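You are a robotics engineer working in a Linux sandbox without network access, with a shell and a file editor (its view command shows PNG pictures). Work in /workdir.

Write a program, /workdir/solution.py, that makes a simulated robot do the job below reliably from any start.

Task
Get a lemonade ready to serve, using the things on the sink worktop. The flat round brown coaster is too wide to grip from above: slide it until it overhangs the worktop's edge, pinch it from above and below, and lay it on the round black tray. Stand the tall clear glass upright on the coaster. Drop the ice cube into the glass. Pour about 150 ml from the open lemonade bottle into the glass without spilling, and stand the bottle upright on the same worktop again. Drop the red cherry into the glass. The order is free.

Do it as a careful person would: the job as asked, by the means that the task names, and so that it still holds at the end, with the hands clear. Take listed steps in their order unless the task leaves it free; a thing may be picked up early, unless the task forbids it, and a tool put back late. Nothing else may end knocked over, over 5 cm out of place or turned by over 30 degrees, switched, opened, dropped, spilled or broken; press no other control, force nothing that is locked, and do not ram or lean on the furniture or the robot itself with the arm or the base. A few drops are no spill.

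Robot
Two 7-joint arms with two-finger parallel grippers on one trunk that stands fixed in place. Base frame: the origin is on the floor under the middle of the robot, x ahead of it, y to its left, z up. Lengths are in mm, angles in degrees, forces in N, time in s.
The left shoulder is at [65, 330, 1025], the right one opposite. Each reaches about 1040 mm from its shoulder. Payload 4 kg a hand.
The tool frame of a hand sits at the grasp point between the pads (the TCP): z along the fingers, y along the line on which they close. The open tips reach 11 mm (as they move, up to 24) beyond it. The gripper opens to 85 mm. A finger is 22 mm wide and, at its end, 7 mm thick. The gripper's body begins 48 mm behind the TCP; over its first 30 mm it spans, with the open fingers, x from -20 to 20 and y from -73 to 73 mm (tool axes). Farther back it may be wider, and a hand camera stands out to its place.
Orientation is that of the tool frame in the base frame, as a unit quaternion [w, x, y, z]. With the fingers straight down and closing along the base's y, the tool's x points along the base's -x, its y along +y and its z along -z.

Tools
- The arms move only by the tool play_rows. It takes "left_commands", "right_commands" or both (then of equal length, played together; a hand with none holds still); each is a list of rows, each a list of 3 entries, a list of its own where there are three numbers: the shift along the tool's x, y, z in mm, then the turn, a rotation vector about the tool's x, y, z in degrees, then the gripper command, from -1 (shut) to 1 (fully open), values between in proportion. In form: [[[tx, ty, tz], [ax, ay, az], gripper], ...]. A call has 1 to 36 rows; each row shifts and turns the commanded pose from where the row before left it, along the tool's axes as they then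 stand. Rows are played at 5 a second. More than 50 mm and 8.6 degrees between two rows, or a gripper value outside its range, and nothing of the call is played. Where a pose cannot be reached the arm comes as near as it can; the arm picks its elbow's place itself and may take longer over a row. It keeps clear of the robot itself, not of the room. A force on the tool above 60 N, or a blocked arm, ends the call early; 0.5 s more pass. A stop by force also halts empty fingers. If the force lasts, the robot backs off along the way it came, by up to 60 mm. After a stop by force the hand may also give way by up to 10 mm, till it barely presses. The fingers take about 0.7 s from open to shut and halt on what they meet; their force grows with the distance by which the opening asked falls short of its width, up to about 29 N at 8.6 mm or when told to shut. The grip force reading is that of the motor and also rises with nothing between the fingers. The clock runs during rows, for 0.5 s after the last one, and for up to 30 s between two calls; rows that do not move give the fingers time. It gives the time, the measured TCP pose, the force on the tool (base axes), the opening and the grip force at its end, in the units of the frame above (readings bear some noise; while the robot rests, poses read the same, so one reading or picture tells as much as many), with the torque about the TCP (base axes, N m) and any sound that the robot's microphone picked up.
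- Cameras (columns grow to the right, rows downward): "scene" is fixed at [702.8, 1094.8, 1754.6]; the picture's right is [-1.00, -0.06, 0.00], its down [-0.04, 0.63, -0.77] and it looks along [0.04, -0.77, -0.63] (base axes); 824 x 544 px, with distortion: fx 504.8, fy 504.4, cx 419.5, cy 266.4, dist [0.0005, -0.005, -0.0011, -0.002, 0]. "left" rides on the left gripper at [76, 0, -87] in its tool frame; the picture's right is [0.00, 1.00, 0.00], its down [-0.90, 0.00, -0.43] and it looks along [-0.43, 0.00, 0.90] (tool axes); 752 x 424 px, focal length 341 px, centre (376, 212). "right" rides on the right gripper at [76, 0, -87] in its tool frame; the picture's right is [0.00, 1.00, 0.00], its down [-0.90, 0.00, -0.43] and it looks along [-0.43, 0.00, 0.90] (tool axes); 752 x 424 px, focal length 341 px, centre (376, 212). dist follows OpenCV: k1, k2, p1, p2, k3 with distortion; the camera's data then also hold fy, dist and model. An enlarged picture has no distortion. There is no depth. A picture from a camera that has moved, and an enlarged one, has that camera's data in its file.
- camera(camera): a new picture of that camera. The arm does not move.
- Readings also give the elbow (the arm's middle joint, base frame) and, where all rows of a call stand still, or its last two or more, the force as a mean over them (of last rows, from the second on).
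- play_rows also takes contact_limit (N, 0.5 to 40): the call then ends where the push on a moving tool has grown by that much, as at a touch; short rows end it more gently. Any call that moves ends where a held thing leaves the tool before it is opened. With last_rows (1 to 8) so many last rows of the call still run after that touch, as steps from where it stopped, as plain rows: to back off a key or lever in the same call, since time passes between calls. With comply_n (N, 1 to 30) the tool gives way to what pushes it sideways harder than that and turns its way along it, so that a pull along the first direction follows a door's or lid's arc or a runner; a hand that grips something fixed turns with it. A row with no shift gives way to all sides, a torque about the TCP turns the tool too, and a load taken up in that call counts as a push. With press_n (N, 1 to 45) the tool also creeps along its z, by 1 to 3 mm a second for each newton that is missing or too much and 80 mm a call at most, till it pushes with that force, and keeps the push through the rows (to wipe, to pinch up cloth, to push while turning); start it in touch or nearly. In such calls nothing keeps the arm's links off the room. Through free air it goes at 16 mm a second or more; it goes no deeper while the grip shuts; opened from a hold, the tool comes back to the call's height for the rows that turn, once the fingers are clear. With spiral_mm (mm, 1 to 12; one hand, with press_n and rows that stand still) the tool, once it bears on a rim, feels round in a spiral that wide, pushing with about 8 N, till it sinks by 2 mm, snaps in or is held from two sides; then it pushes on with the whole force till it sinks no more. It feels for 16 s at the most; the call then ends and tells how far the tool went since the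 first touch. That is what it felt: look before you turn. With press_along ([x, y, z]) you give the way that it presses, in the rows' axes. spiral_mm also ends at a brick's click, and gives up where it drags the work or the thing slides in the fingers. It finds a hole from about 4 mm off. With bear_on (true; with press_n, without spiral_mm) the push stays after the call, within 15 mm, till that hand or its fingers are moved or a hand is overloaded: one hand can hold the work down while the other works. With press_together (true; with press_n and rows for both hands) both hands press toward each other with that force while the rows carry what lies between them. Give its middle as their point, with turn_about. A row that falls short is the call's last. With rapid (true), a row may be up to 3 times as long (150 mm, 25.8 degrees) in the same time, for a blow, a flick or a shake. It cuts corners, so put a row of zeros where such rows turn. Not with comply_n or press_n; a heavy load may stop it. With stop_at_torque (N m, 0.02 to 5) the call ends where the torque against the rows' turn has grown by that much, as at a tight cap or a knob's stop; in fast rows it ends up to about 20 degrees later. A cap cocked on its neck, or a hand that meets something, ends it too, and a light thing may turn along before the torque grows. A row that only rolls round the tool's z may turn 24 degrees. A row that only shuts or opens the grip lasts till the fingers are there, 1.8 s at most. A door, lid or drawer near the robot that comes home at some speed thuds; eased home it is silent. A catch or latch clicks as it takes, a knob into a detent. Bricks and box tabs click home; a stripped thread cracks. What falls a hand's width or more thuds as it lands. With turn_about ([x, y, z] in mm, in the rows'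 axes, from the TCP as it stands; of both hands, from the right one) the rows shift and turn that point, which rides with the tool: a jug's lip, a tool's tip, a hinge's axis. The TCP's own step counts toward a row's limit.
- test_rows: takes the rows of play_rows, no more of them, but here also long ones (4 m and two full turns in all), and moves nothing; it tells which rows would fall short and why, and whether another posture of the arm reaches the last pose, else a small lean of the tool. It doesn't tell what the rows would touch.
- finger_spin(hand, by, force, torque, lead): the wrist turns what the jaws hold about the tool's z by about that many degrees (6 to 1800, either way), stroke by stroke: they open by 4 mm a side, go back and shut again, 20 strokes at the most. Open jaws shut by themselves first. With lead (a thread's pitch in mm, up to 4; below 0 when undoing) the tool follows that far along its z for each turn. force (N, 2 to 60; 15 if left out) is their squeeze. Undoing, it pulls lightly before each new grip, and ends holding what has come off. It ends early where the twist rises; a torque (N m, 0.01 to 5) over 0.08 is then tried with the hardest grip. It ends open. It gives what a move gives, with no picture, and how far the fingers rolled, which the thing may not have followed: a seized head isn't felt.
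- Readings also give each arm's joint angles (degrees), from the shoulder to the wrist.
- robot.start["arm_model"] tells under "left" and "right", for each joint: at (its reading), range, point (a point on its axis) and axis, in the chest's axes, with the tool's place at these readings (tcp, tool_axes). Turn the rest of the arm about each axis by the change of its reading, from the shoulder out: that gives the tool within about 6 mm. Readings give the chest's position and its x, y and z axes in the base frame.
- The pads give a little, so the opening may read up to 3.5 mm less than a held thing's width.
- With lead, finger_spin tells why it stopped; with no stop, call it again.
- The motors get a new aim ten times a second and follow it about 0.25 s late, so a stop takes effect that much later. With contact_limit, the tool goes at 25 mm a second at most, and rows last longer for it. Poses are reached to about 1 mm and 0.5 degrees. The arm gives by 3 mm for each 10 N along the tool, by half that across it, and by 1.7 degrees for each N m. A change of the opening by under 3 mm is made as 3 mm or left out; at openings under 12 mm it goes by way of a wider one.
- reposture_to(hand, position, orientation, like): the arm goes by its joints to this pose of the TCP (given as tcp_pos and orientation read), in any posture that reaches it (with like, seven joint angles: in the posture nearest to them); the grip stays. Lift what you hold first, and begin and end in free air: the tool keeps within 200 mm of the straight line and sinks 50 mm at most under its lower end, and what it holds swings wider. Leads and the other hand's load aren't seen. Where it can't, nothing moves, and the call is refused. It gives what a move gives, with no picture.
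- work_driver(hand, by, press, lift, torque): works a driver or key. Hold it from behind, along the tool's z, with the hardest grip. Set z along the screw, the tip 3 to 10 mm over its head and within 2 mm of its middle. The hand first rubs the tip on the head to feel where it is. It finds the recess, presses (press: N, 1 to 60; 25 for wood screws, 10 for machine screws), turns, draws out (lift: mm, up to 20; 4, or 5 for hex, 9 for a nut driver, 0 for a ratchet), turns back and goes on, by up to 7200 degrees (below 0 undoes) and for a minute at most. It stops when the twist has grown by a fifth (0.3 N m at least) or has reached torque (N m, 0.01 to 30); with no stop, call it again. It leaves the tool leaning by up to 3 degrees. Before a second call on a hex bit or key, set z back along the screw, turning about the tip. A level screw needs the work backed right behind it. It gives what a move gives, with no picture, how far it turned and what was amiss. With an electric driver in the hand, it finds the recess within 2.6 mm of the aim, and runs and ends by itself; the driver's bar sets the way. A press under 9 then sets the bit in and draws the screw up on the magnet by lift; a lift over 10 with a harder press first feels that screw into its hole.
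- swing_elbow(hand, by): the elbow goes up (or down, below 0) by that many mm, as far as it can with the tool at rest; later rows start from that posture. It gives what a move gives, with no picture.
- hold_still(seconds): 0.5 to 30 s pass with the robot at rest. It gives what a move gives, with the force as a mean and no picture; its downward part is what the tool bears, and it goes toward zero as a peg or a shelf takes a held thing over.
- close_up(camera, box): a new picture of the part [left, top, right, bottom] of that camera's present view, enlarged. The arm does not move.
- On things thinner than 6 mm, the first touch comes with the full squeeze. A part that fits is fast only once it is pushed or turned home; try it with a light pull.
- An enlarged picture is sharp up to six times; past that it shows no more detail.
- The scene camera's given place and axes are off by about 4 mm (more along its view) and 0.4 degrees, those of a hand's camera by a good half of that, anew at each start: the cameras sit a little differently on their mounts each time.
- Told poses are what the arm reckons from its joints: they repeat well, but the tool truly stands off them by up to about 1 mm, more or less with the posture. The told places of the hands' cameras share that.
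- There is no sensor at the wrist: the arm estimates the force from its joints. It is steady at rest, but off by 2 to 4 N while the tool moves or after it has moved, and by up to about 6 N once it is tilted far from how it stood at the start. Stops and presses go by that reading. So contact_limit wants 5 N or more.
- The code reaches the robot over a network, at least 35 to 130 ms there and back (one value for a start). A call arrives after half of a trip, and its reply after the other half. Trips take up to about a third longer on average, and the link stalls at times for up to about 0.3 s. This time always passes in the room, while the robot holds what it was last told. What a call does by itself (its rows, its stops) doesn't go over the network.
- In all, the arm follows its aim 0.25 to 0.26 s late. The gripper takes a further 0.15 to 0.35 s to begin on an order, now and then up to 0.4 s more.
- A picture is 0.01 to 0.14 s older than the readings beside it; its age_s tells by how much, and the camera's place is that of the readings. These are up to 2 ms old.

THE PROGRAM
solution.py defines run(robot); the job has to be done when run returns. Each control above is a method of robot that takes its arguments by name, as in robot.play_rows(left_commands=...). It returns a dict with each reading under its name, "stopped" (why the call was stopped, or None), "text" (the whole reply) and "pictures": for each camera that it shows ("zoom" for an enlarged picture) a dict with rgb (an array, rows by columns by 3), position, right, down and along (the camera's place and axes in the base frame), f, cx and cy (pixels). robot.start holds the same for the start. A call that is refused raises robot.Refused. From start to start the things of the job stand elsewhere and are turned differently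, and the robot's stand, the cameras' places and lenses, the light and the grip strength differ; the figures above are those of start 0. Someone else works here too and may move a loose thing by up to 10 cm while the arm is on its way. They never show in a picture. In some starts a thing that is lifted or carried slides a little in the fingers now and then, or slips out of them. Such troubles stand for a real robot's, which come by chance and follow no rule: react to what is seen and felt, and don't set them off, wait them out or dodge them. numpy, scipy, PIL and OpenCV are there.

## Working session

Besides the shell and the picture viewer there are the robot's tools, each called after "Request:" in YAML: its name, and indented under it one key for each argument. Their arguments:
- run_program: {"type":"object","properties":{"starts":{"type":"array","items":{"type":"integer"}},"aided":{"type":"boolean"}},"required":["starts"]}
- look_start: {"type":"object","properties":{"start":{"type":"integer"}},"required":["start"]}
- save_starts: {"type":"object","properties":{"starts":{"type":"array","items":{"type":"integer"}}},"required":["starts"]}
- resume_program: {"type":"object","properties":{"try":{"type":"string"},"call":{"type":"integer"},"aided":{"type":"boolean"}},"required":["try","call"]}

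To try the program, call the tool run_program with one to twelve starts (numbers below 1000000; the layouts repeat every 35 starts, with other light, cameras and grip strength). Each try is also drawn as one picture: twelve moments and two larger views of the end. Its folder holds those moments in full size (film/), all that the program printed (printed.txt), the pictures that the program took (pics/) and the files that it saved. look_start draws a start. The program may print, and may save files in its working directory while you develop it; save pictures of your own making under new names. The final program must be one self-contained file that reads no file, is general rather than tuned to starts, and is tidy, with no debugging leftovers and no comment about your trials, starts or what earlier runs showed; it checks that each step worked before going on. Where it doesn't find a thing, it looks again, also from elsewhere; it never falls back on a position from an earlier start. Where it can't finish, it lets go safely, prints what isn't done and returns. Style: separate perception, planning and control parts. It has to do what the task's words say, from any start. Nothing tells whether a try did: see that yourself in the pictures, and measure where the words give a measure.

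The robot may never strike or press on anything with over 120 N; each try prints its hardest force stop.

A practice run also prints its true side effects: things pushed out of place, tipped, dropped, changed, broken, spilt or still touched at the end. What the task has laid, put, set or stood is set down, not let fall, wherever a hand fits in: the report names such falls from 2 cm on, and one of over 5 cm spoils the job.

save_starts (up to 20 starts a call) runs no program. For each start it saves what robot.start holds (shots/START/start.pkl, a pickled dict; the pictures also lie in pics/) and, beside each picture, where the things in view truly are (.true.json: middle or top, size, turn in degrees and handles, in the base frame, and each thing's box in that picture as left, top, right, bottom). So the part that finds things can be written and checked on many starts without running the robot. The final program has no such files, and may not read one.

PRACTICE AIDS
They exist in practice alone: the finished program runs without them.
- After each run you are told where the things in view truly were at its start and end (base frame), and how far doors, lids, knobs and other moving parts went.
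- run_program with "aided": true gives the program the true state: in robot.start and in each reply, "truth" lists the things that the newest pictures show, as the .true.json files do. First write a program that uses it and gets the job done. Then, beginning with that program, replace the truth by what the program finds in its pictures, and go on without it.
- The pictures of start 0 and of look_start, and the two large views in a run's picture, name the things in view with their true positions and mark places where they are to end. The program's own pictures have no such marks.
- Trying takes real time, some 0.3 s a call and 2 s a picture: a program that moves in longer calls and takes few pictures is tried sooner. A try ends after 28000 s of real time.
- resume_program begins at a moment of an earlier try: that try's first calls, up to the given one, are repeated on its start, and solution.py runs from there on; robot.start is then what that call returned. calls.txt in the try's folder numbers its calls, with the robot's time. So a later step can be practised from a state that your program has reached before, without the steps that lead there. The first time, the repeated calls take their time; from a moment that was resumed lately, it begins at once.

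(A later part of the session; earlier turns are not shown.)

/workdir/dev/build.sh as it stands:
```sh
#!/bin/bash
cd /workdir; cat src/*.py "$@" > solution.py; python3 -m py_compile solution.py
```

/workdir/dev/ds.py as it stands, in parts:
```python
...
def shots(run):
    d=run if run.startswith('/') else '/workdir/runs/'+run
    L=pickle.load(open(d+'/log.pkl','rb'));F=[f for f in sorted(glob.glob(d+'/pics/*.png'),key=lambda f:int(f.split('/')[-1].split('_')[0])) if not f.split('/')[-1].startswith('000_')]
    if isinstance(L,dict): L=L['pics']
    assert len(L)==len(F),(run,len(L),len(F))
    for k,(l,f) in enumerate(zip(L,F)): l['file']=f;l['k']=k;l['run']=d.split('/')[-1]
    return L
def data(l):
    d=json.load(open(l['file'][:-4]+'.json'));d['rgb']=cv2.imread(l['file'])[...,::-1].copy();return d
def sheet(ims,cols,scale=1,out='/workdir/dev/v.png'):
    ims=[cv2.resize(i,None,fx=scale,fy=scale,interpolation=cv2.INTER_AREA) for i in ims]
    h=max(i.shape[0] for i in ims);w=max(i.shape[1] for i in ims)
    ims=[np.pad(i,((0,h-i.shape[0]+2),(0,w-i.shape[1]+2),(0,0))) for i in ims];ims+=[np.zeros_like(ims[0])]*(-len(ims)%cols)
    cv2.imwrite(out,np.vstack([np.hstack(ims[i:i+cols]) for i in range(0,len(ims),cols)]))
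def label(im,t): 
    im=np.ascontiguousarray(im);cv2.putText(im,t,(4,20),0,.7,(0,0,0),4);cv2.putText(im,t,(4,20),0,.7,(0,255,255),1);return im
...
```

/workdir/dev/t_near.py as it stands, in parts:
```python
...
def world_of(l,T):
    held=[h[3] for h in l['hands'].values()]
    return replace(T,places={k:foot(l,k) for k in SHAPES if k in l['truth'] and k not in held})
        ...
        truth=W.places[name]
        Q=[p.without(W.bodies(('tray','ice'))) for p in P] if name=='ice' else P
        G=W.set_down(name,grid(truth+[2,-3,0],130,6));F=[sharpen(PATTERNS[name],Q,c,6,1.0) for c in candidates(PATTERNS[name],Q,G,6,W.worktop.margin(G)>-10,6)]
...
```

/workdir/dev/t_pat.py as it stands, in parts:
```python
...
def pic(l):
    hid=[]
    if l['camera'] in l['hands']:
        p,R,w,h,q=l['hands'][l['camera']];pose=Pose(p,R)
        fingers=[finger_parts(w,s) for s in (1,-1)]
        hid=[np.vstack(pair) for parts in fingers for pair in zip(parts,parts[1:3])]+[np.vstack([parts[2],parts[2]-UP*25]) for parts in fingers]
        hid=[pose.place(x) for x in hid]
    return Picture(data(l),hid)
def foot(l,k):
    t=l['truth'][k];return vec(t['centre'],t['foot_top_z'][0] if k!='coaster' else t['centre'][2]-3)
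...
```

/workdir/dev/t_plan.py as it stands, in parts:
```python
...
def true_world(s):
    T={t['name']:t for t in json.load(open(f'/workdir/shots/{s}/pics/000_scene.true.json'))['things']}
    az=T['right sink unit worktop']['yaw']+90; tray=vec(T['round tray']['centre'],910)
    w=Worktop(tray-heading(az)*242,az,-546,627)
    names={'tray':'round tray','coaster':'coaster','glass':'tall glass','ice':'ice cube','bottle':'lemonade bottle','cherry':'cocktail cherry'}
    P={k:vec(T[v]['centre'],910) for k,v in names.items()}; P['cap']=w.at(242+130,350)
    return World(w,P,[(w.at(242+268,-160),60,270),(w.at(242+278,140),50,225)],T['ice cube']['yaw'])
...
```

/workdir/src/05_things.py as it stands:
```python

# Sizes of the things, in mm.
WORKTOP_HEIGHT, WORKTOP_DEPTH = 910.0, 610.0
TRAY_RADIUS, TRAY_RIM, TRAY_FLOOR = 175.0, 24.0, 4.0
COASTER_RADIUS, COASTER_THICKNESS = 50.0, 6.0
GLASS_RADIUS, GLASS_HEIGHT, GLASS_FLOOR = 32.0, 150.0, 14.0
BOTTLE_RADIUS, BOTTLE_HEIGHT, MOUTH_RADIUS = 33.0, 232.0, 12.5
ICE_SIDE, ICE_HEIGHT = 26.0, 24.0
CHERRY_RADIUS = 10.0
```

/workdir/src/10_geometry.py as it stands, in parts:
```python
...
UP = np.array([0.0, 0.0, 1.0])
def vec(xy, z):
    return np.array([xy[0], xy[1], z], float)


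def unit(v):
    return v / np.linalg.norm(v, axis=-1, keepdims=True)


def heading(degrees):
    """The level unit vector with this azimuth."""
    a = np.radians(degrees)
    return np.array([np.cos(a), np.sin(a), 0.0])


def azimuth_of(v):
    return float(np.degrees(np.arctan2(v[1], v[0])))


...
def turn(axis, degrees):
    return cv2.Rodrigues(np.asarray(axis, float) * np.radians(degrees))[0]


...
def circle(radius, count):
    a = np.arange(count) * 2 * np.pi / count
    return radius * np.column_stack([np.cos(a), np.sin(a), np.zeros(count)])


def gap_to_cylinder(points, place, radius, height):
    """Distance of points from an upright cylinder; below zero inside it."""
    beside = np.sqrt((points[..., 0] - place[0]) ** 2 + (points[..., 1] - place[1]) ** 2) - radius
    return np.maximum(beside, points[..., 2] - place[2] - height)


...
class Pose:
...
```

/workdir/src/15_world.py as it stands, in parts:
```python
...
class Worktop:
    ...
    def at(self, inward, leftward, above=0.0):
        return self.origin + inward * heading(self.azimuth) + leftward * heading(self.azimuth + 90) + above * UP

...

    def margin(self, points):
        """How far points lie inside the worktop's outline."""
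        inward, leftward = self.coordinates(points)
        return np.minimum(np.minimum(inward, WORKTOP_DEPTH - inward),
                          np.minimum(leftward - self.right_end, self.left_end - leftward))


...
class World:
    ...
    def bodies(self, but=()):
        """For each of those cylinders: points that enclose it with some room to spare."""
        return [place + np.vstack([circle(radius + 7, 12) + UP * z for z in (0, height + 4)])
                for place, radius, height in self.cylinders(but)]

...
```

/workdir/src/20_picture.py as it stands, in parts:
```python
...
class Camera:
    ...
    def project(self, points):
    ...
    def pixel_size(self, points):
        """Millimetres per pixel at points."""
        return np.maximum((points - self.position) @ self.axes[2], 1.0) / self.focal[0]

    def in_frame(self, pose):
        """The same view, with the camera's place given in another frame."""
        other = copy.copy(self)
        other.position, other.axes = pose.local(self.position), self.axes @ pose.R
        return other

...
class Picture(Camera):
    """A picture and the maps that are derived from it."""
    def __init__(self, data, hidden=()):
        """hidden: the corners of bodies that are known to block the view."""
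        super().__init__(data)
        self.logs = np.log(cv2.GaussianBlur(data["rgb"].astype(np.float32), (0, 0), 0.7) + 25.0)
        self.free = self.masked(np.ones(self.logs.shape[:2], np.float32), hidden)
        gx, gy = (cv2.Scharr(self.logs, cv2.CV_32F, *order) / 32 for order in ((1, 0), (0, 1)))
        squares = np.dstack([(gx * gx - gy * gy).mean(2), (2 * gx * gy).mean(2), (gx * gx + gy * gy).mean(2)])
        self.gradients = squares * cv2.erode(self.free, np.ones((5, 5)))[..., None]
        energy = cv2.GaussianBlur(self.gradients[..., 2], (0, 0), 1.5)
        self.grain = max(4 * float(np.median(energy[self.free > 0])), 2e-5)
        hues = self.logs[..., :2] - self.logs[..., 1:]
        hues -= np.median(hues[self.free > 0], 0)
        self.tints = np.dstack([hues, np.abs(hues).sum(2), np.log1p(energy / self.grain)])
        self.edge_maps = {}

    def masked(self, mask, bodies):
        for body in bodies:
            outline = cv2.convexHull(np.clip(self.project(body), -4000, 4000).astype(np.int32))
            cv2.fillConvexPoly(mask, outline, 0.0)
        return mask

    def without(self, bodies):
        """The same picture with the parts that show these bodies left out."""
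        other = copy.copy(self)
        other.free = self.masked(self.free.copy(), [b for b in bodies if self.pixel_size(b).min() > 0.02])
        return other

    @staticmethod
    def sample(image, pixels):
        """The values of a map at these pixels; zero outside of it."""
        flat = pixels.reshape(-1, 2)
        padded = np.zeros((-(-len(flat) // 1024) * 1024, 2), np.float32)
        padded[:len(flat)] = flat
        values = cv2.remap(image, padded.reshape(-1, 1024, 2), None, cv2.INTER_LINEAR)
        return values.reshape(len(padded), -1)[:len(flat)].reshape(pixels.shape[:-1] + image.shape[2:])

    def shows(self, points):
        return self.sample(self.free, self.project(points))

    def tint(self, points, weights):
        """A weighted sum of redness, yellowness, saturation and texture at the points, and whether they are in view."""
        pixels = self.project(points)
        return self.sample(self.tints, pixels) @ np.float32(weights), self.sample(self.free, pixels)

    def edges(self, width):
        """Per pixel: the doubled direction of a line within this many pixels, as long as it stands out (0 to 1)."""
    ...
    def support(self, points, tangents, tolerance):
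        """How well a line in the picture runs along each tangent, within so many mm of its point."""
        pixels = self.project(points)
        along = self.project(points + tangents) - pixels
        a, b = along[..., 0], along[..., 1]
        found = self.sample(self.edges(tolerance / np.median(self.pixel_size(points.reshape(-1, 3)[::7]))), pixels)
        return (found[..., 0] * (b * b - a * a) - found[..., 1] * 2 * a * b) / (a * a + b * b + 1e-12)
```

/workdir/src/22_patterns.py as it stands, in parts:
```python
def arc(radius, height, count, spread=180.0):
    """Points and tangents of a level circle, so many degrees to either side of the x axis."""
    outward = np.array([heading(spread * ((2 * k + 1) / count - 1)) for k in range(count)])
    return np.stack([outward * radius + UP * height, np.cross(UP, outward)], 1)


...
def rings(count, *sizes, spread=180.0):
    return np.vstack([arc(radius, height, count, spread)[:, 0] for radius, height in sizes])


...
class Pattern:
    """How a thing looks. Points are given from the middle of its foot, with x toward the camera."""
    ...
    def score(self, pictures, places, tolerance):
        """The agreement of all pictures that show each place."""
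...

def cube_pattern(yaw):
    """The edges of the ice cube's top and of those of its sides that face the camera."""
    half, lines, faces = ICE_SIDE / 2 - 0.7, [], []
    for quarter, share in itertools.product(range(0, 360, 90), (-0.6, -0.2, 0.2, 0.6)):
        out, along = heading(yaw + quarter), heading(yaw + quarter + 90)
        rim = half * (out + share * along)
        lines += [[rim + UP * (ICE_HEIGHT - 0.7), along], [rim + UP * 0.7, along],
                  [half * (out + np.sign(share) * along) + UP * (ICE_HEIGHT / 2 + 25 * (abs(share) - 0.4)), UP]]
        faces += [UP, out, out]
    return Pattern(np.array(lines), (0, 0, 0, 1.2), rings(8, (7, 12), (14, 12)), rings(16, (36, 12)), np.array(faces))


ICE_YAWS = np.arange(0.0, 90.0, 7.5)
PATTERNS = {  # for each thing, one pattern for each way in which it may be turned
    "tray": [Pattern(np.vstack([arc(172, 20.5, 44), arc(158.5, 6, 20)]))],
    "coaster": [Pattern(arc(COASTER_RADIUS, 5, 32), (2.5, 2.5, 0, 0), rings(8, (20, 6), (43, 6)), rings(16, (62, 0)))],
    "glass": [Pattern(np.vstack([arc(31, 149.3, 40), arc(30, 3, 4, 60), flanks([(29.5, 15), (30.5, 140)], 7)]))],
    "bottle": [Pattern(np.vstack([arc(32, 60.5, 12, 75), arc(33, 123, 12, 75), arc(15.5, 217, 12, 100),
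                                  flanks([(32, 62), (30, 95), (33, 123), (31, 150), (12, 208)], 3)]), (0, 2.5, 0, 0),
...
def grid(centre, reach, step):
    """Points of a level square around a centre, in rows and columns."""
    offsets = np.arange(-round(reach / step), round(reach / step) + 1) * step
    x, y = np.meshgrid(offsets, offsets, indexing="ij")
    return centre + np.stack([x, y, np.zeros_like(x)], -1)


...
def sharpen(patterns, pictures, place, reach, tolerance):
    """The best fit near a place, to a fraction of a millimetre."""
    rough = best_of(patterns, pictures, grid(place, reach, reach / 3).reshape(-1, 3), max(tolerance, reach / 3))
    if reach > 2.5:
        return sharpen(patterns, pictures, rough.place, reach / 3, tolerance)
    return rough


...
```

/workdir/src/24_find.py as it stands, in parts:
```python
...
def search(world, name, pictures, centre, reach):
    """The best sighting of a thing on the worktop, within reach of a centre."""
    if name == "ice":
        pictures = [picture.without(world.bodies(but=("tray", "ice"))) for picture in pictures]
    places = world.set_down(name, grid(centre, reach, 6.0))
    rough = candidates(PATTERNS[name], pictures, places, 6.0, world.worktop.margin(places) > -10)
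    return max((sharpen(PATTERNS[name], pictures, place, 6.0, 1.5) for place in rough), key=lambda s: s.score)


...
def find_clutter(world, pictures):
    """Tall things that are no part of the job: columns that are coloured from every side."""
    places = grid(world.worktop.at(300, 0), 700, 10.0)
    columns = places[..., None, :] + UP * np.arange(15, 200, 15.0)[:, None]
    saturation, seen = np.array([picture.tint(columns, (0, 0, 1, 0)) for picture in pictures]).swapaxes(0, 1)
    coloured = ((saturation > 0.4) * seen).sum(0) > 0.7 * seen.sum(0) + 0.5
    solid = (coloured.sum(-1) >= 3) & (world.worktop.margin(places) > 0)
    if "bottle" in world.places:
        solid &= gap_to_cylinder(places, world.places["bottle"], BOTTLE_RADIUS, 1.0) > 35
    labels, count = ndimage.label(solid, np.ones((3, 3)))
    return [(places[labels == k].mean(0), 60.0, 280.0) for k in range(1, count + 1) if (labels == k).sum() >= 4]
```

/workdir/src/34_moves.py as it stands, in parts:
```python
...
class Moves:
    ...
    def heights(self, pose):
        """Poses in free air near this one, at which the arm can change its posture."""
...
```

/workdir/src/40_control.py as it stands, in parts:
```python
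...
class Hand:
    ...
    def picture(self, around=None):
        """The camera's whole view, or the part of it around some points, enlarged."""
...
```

View /workdir/dev/m0.png

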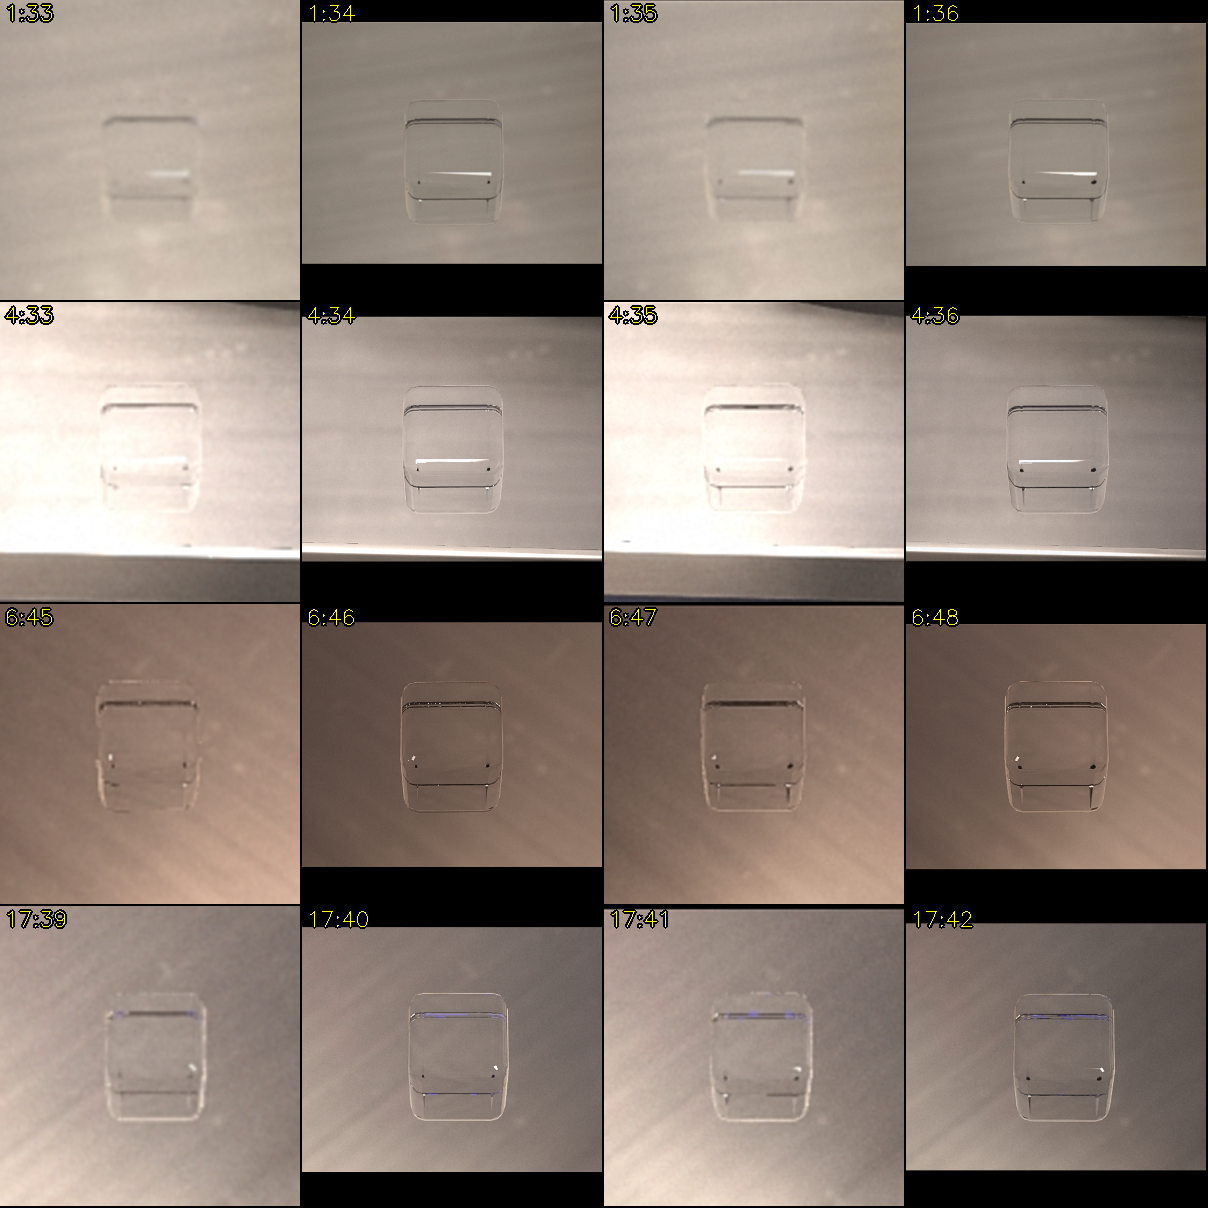

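View /workdir/dev/v.png

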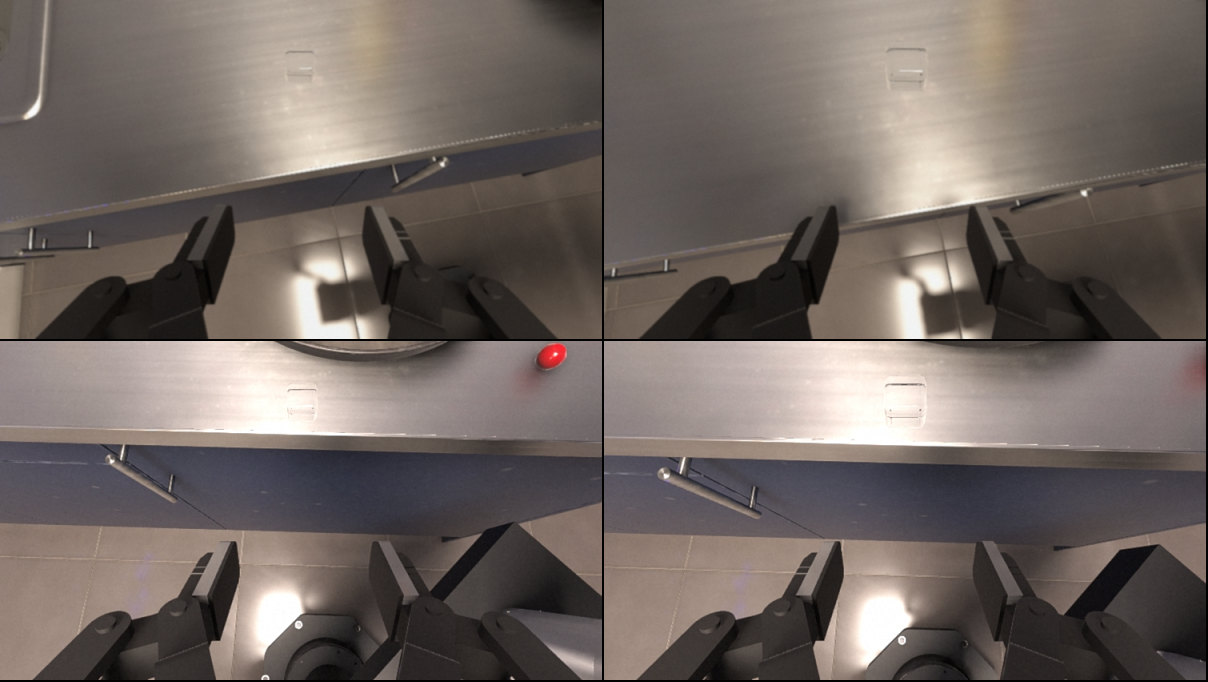

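```bash
cd /workdir && export OMP_NUM_THREADS=1 OPENBLAS_NUM_THREADS=1 && python3 - <<'E'
s=open('src/20_picture.py').read()
s=s.replace('''        energy = cv2.GaussianBlur(self.gradients[..., 2], (0, 0), 1.5)
        self.grain = max(4 * float(np.median(energy[self.free > 0])), 2e-5)
''','''        energy = cv2.GaussianBlur(self.gradients[..., 2], (0, 0), min(self.focal[0] / 200, 8.0))
        self.grain = max(4 * float(np.median(energy[self.free > 0])), 2e-5)
''')
s=s.replace('''    def without(self, bodies):
        """The same picture with the parts that show these bodies left out."""
        other = copy.copy(self)
        other.free = self.masked(self.free.copy(), [b for b in bodies if self.pixel_size(b).min() > 0.02])
        return other
''','''    def only(self, area, bodies):
        """The same picture, cut down to an area and without the parts that show these bodies."""
        other = copy.copy(self)
        other.free = self.masked(self.free * (1 - self.masked(np.ones_like(self.free), [area])), bodies)
        return other
''').replace('''        for body in bodies:
            outline = cv2.convexHull(np.clip(self.project(body), -4000, 4000).astype(np.int32))
            cv2.fillConvexPoly(mask, outline, 0.0)
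''','''        for body in bodies:
            ahead = body[(body - self.position) @ self.axes[2] > 10]
            if len(ahead) > 2:
                outline = cv2.convexHull(np.clip(self.project(ahead), -30000, 30000).astype(np.int32))
                cv2.fillConvexPoly(mask, outline, 0.0)
''')
open('src/20_picture.py','w').write(s)
s=open('src/15_world.py').read()
s=s.replace('''    def margin(self, points):''','''    def surface(self, border):
        """Points all over the worktop, but for a border."""
        return np.array([self.at(inward, leftward) for inward in np.linspace(border, WORKTOP_DEPTH - border, 15)
                         for leftward in np.linspace(self.right_end + border, self.left_end - border, 30)])

    def margin(self, points):''')
open('src/15_world.py','w').write(s)
s=open('src/24_find.py').read()
s=s.replace('picture.without(world.bodies(but=("tray", "ice")))','picture.only(world.worktop.surface(8), world.bodies(but=("tray", "ice")))')
open('src/24_find.py','w').write(s)
E
sed -i "s/p.without(W.bodies(('tray','ice')))/p.only(W.worktop.surface(8),W.bodies(('tray','ice')))/" dev/t_near.py dev/t_sur.py; dev/build.sh; python3 dev/t_near.py approach:ice 009_start1 009_start6 009_start4 009_start17
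cat > dev/t_ice.py <<'E'
import sys;sys.path.insert(0,'dev')
from t_near import *
ims=[]
for run in sys.argv[1:]:
    L=shots(run);T=true_world(int(run.split('start')[1])%35)
    for l in [l for l in L if l['tag']=='approach:ice'][-2:]:
        W=world_of(l,T);P=pic(l).only(W.worktop.surface(8),W.bodies(('tray','ice')));c=W.places['ice'];pat=cube_pattern(l['truth']['ice']['yaw'])
        G=grid(c,20,1);a=replace(pat,tint=None).score([P],G.reshape(-1,3),1.0).reshape(41,41);b=pat.score([P],G.reshape(-1,3),1.0).reshape(41,41)
        for x in (a,b):
            i,j=np.unravel_index(x.argmax(),x.shape)
            ims.append(label(cv2.resize(cv2.applyColorMap(np.clip(x*300,0,255).astype(np.uint8),cv2.COLORMAP_INFERNO),None,fx=5,fy=5,interpolation=0),'%.2f %d %d'%(x.max(),i-20,j-20)))
        E_=P.edges(1/P.pixel_size(c));u=P.project(c[None]+UP*12)[0];h=30/P.pixel_size(c);s=102/h;M=np.array([[s,0,102-s*u[0]],[0,s,102-s*u[1]]])
        im=cv2.cvtColor(np.clip(cv2.warpAffine(np.linalg.norm(E_,axis=2),M,(205,205))*230,0,255).astype(np.uint8),cv2.COLOR_GRAY2BGR)
        for p in P.project(c+pat.lines[:,0][(P.position-c)@pat.faces.T>0]): cv2.circle(im,tuple((M@[*p,1]).astype(int)),1,(0,0,255),-1)
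        ims.append(im)
sheet(ims,6)
E
python3 dev/t_ice.py 009_start1 009_start6 009_start4 009_start17
```

```text
009_start1 approach:ice           33: 0.42/0.35 [-10   1] y-5 | 35: 0.45/0.38 [-10   2] y2
009_start6 approach:ice           45: 0.53/0.36 [-5 -2] y6 | 47: 0.62/0.25 [-4 -2] y6
009_start4 approach:ice           33: 0.35/0.32 [-6  4] y-2 | 35: 0.43/0.24 [-5  4] y-2
009_start17 approach:ice           39: 0.63/0.22 [-2 -2] y-4 | 41: 0.63/0.28 [-2 -2] y-4
```

View /workdir/dev/v.png

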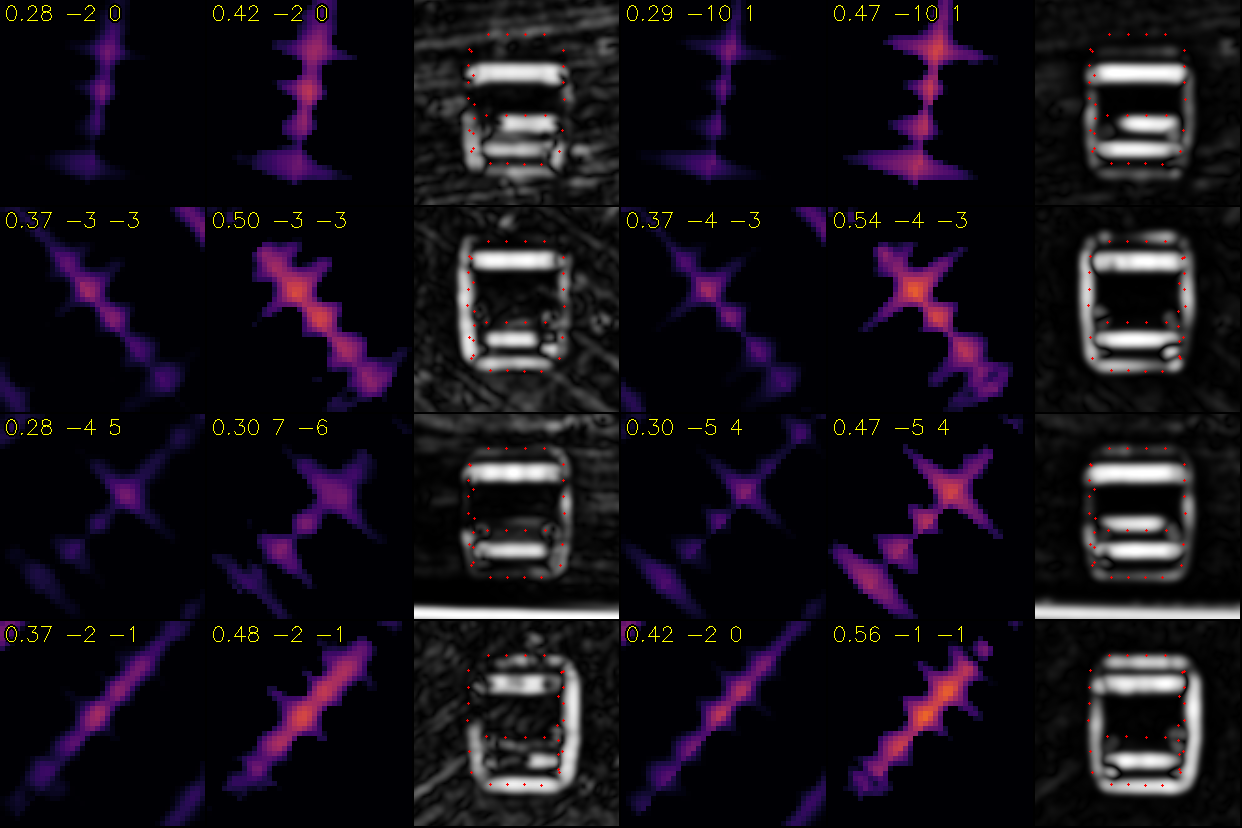

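```bash
cd /workdir && export OMP_NUM_THREADS=1 OPENBLAS_NUM_THREADS=1 && cat > dev/t_rz2.py <<'E'
import sys;sys.path.insert(0,'dev')
from t_pat import *
rs=np.arange(0,22,.5);zs=np.arange(30,-6,-.5);ims=[]
for tag in ('survey','approach:ice'):
  tot=np.zeros((3,len(zs),len(rs)));cnt=np.zeros(3)
  for run in sys.argv[1:]:
    for l in shots(run):
        if l['tag']==tag and l['camera']!='scene' and 'ice' in l['truth']:
            P=pic(l);c=foot(l,'ice')
            if P.shows(c[None])[0]<1 or P.pixel_size(c)>1.7: continue
            # take out the camera's error: centre of the texture blob
            G=grid(c+UP*12,24,1).reshape(-1,3);v=P.tint(G,(0,0,0,1))[0]*(np.linalg.norm(G-c-UP*12,axis=1)<24);v=np.clip(v-.4,0,.5)
            if v.sum()<1: continue
            d=(v@G)/v.sum()-c-UP*12
            if np.linalg.norm(d)>6: continue
            c=c+d;t=unit(vec(P.position-c,0))
            for q in range(4):
                n=heading(l['truth']['ice']['yaw']+90*q);a=np.cross(UP,n);k=0 if n@t>.5 else 1 if n@t<-.5 else 2
                pts=c+rs[None,:,None,None]*n+zs[:,None,None,None]*UP+np.linspace(-8,8,5)[:,None]*a
                tot[k]+=P.support(pts,a,1.).mean(-1);cnt[k]+=1
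  print(cnt)
  for x in tot/cnt[:,None,None]:
    im=cv2.applyColorMap(np.clip(x*300,0,255).astype(np.uint8),cv2.COLORMAP_INFERNO);im=cv2.resize(im,None,fx=6,fy=6,interpolation=0)
    cv2.rectangle(im,(0,72),(156,72+288),(255,255,255),1)
    i,j=np.unravel_index(x.argmax(),x.shape);ims.append(label(im,'%.1f %.1f %.2f'%(rs[j],zs[i],x.max())))
sheet(ims,6)
E
python3 dev/t_rz2.py 009_start1 009_start6 009_start4 009_start17
```

```text
[24. 24. 44.]
[15. 15. 30.]
```

View /workdir/dev/v.png

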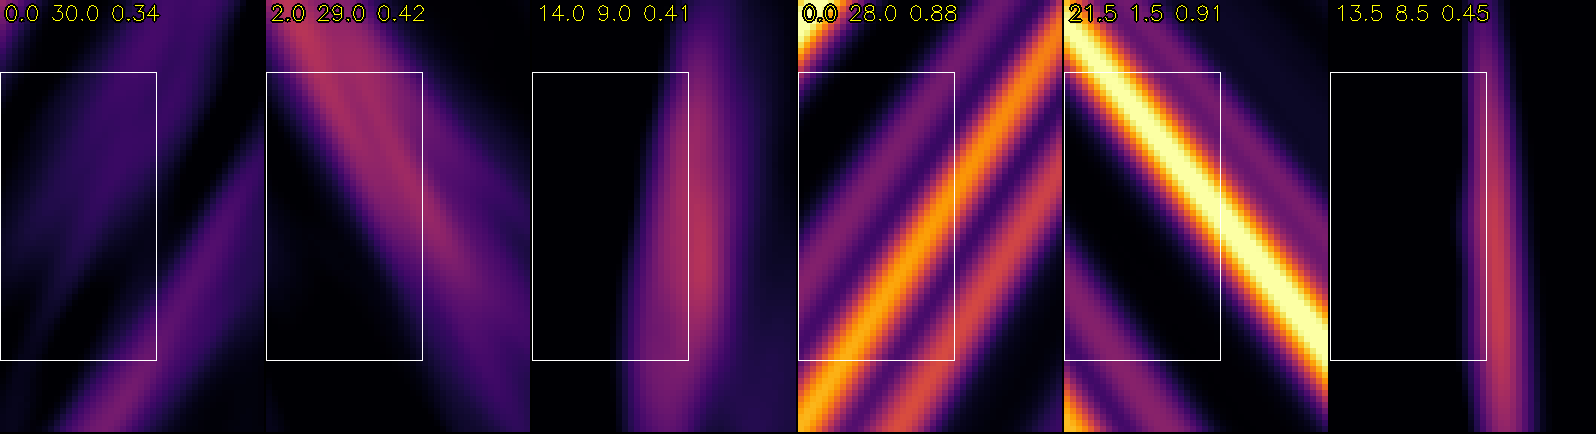

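```bash
cd /workdir && export OMP_NUM_THREADS=1 OPENBLAS_NUM_THREADS=1 && python3 - <<'E'
s=open('src/22_patterns.py').read()
a=s.index('def cube_pattern');b=s.index('ICE_YAWS =')
s=s[:a]+'''def cube_pattern(yaw):
    """The outline of the ice cube, and the lines that its refraction shows at half its height."""
    half, lines, faces = ICE_SIDE / 2 - 0.3, [], []
    for quarter in range(0, 360, 90):
        out, along = heading(yaw + quarter), heading(yaw + quarter + 90)
        for height, count, face in ((ICE_HEIGHT - 1, 2, UP), (ICE_HEIGHT / 2 + 0.5, 5, UP), (1.0, 3, out)):
            lines += [[half * out + (16 * (k + 0.5) / count - 8) * along + UP * height, along] for k in range(count)]
            faces += [face] * count
    return Pattern(np.array(lines), (0, 0, 0, 1.2), rings(8, (7, 12), (14, 12)), rings(16, (36, 12)), np.array(faces))


'''+s[b:]
open('src/22_patterns.py','w').write(s)
s=open('src/24_find.py').read()
s=s.replace('''    columns = places[..., None, :] + UP * np.arange(15, 200, 15.0)[:, None]
''','''    columns = places[..., None, :] + UP * np.arange(15, 200, 15.0)[:, None]
    pictures = [picture.without(world.bodies(but=("tray", "glass", "ice"))) for picture in pictures]
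''').replace('''    if "bottle" in world.places:
        solid &= gap_to_cylinder(places, world.places["bottle"], BOTTLE_RADIUS, 1.0) > 35
''','').replace('picture.only(world.worktop.surface(8), world.bodies(but=("tray", "ice")))','picture.without(world.bodies(but=("tray", "ice")), world.worktop.surface(8))')
open('src/24_find.py','w').write(s)
s=open('src/20_picture.py').read()
a=s.index('    def only(');b=s.index('    @staticmethod\n    def sample')
s=s[:a]+'''    def without(self, bodies, beyond=None):
        """The same picture without the parts that show these bodies, or that lie beyond an area."""
        other = copy.copy(self)
        other.free = self.masked(self.free.copy(), bodies)
        if beyond is not None:
            other.free *= 1 - self.masked(np.ones_like(self.free), [beyond])
        return other

'''+s[b:]
open('src/20_picture.py','w').write(s)
E
sed -i "s/p.only(W.worktop.surface(8),W.bodies(('tray','ice')))/p.without(W.bodies(('tray','ice')),W.worktop.surface(8))/" dev/t_near.py dev/t_sur.py; dev/build.sh; python3 dev/t_near.py approach:ice 009_start1 009_start6 009_start4 009_start17 & python3 dev/t_sur.py 009_start1 009_start6 009_start4 009_start17 | grep -E 'ice|clutter'; wait
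```

```text
009_start1 approach:ice           33: 0.54/0.09 [-3  0] y2 | 35: 0.59/0.17 [-3  0] y2
009_start6 approach:ice           45: 0.60/0.29 [1 2] y6 | 47: 0.69/0.23 [1 2] y6
009_start4 approach:ice           33: 0.48/0.30 [ 0 -2] y-2 | 35: 0.56/0.21 [ 1 -2] y-2
009_start17 approach:ice           39: 0.70/0.31 [-1 -2] y-4 | 41: 0.67/0.35 [-1 -2] y-4
  clutter [array([ 488., -158.]), array([494., 153.])] true [array([ 510., -160.]), array([520., 140.])]
  ice      0.54(2) 0.28(539) 0.29(218) 0.25(291) 0.24(330) 0.29(136) [-2.3  1.9  0. ] 17s 2.5
  clutter [array([436., 166.]), array([ 479., -159.]), array([500., 151.])] true [array([ 510., -159.]), array([520., 141.])]
  ice      0.52(1) 0.27(342) 0.27(318) 0.27(360) 0.25(128) 0.24(109) [-0.3  1.6  0. ] 17s -1.5
  clutter [array([ 320., -181.]), array([ 486., -159.]), array([468., 156.])] true [array([ 510., -159.]), array([520., 141.])]
  ice      0.53(2) 0.24(410) 0.14(528) 0.28(569) 0.33(26) 0.21(409) [2.6 0.8 0. ] 16s -2.0
  clutter [array([ 496., -154.]), array([510., 146.])] true [array([ 510., -160.]), array([520., 140.])]
  ice      0.43(0) 0.27(359) 0.26(387) 0.26(431) 0.33(651) 0.25(192) [-0.3 -0.7  0. ] 17s 3.5
```

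```bash
cd /workdir && export OMP_NUM_THREADS=1 OPENBLAS_NUM_THREADS=1 && cat > src/26_pour_sight.py <<'E'


# Pictures of the pour are given in a frame that has the middle of the glass's foot as its origin.

def inner_radius(height):
    return np.interp(height, (GLASS_FLOOR, GLASS_HEIGHT), GLASS_BORE)


def volume_up_to(height):
    """What the glass holds up to this height over its foot, in ml."""
    low, high = GLASS_BORE[0], inner_radius(height)
    return math.pi * (height - GLASS_FLOOR) * (low * low + low * high + high * high) / 3000


def level_scores(empty, now, heights):
    """For each height: how much like a surface that was not there before it looks, by its ring and its foam."""
    facing = turn(UP, azimuth_of(now.position)).T

    def around(lines, share):
        return (share * inner_radius(heights))[:, None, None] * (lines @ facing) + heights[:, None, None] * UP

    def gain(points):
        return (now.sample(now.logs[..., 2], now.project(points))
                - empty.sample(empty.logs[..., 2], empty.project(points))).mean(1)

    near = arc(1.0, 0.0, 14, 55)
    lines = np.vstack([near, -near])
    ring, tangents = around(lines[:, 0], 0.98), lines[:, 1] @ facing
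    new = now.support(ring, tangents, 1.0) - np.maximum(0.0, empty.support(ring, tangents, 1.0))
    foam = (gain(around(lines[:, 0], 0.75)) + gain(around(lines[:, 0], 0.35))) / 2 - gain(around(lines[:, 0], 1.25))
    return new.mean(1), np.tanh(2 * foam)
E
sed -i 's/^GLASS_RADIUS, GLASS_HEIGHT, GLASS_FLOOR = .*/&\nGLASS_BORE = (27.5, 29.5)    # inner radius at the floor and at the rim/' src/05_things.py; dev/build.sh; cat > dev/t_lev.py <<'E'
import sys;sys.path.insert(0,'dev')
from t_pat import *
d='/workdir/runs/008_start0/pics/'
def P(k): return Picture(data(dict(file=d+f'{k}_right.png')))
e=P(107);g=max((sharpen(PATTERNS['glass'],[e],np.array([769,50,920.+dz]),18,1.) for dz in(-6,-3,0,3,6)),key=lambda s:s.score);print(g)
F=Pose(g.place,np.eye(3));e=e.in_frame(F);H=np.arange(16,140,.5)
for k in (112,126,137,141,146,152,156,161,165):
    a,b=level_scores(e,P(k).in_frame(F),H);c=a+b
    print(k,'ring %.1f %.2f  foam %.1f %.2f both %.1f %.2f'%(H[a.argmax()],a.max(),H[b.argmax()],b.max(),H[c.argmax()],c.max()),'2nd %.2f'%c[abs(H-H[c.argmax()])>7].max(),'%.0f ml'%volume_up_to(H[c.argmax()]))
E
python3 dev/t_lev.py
```

```text
Sighting(score=0.4202592372894287, place=array([775.        ,  51.33333333, 920.        ]), variant=0)
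112 ring 75.0 -0.02  foam 53.5 0.07 both 54.5 -0.03 2nd -0.04 98 ml
126 ring 75.0 0.02  foam 60.0 0.14 both 54.0 0.13 2nd -0.02 97 ml
137 ring 54.5 0.03  foam 57.0 0.16 both 54.5 0.18 2nd -0.01 98 ml
141 ring 54.5 0.03  foam 55.0 0.16 both 54.5 0.19 2nd 0.02 98 ml
146 ring 29.0 0.25  foam 30.0 0.62 both 29.5 0.85 2nd 0.47 37 ml
152 ring 50.5 0.48  foam 54.5 0.81 both 51.5 1.23 2nd 0.90 91 ml
156 ring 71.5 0.40  foam 72.5 0.94 both 71.5 1.34 2nd 0.82 141 ml
161 ring 91.0 0.72  foam 72.5 0.64 both 90.5 1.34 2nd 0.80 189 ml
165 ring 90.0 0.68  foam 73.0 0.67 both 89.5 0.77 2nd 0.66 187 ml
```

```bash
cd /workdir; ls; ls src dev; wc -l src/*.py
```

```text
__pycache__
dev
pics
runs
shots
solution.py
src
start0
dev:
aid.py
build.sh
ds.py
exp1.py
exp2.py
exp_base.py
lg.sh
m0.png
m1.png
m2.png
m3.png
mock.py
mont.py
pr.sh
pv.py
summ.py
t_crop.py
t_ice.py
t_ik.py
t_lev.py
t_near.py
t_pat.py
t_plan.py
t_prof.py
t_rz.py
t_rz2.py
t_scene.py
t_sur.py
util.py
v.png

src:
00_head.py
05_things.py
10_geometry.py
15_world.py
20_picture.py
22_patterns.py
24_find.py
26_pour_sight.py
30_arm.py
32_judge.py
34_moves.py
36_planner.py
40_control.py
50_job.py
52_look.py
54_steps.py
56_pour.py
   17 src/00_head.py
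   10 src/05_things.py
  108 src/10_geometry.py
  177 src/15_world.py
  117 src/20_picture.py
  129 src/22_patterns.py
   73 src/24_find.py
   31 src/26_pour_sight.py
   83 src/30_arm.py
  137 src/32_judge.py
  287 src/34_moves.py
   94 src/36_planner.py
  134 src/40_control.py
   69 src/50_job.py
   28 src/52_look.py
  144 src/54_steps.py
   64 src/56_pour.py
 1702 total
```

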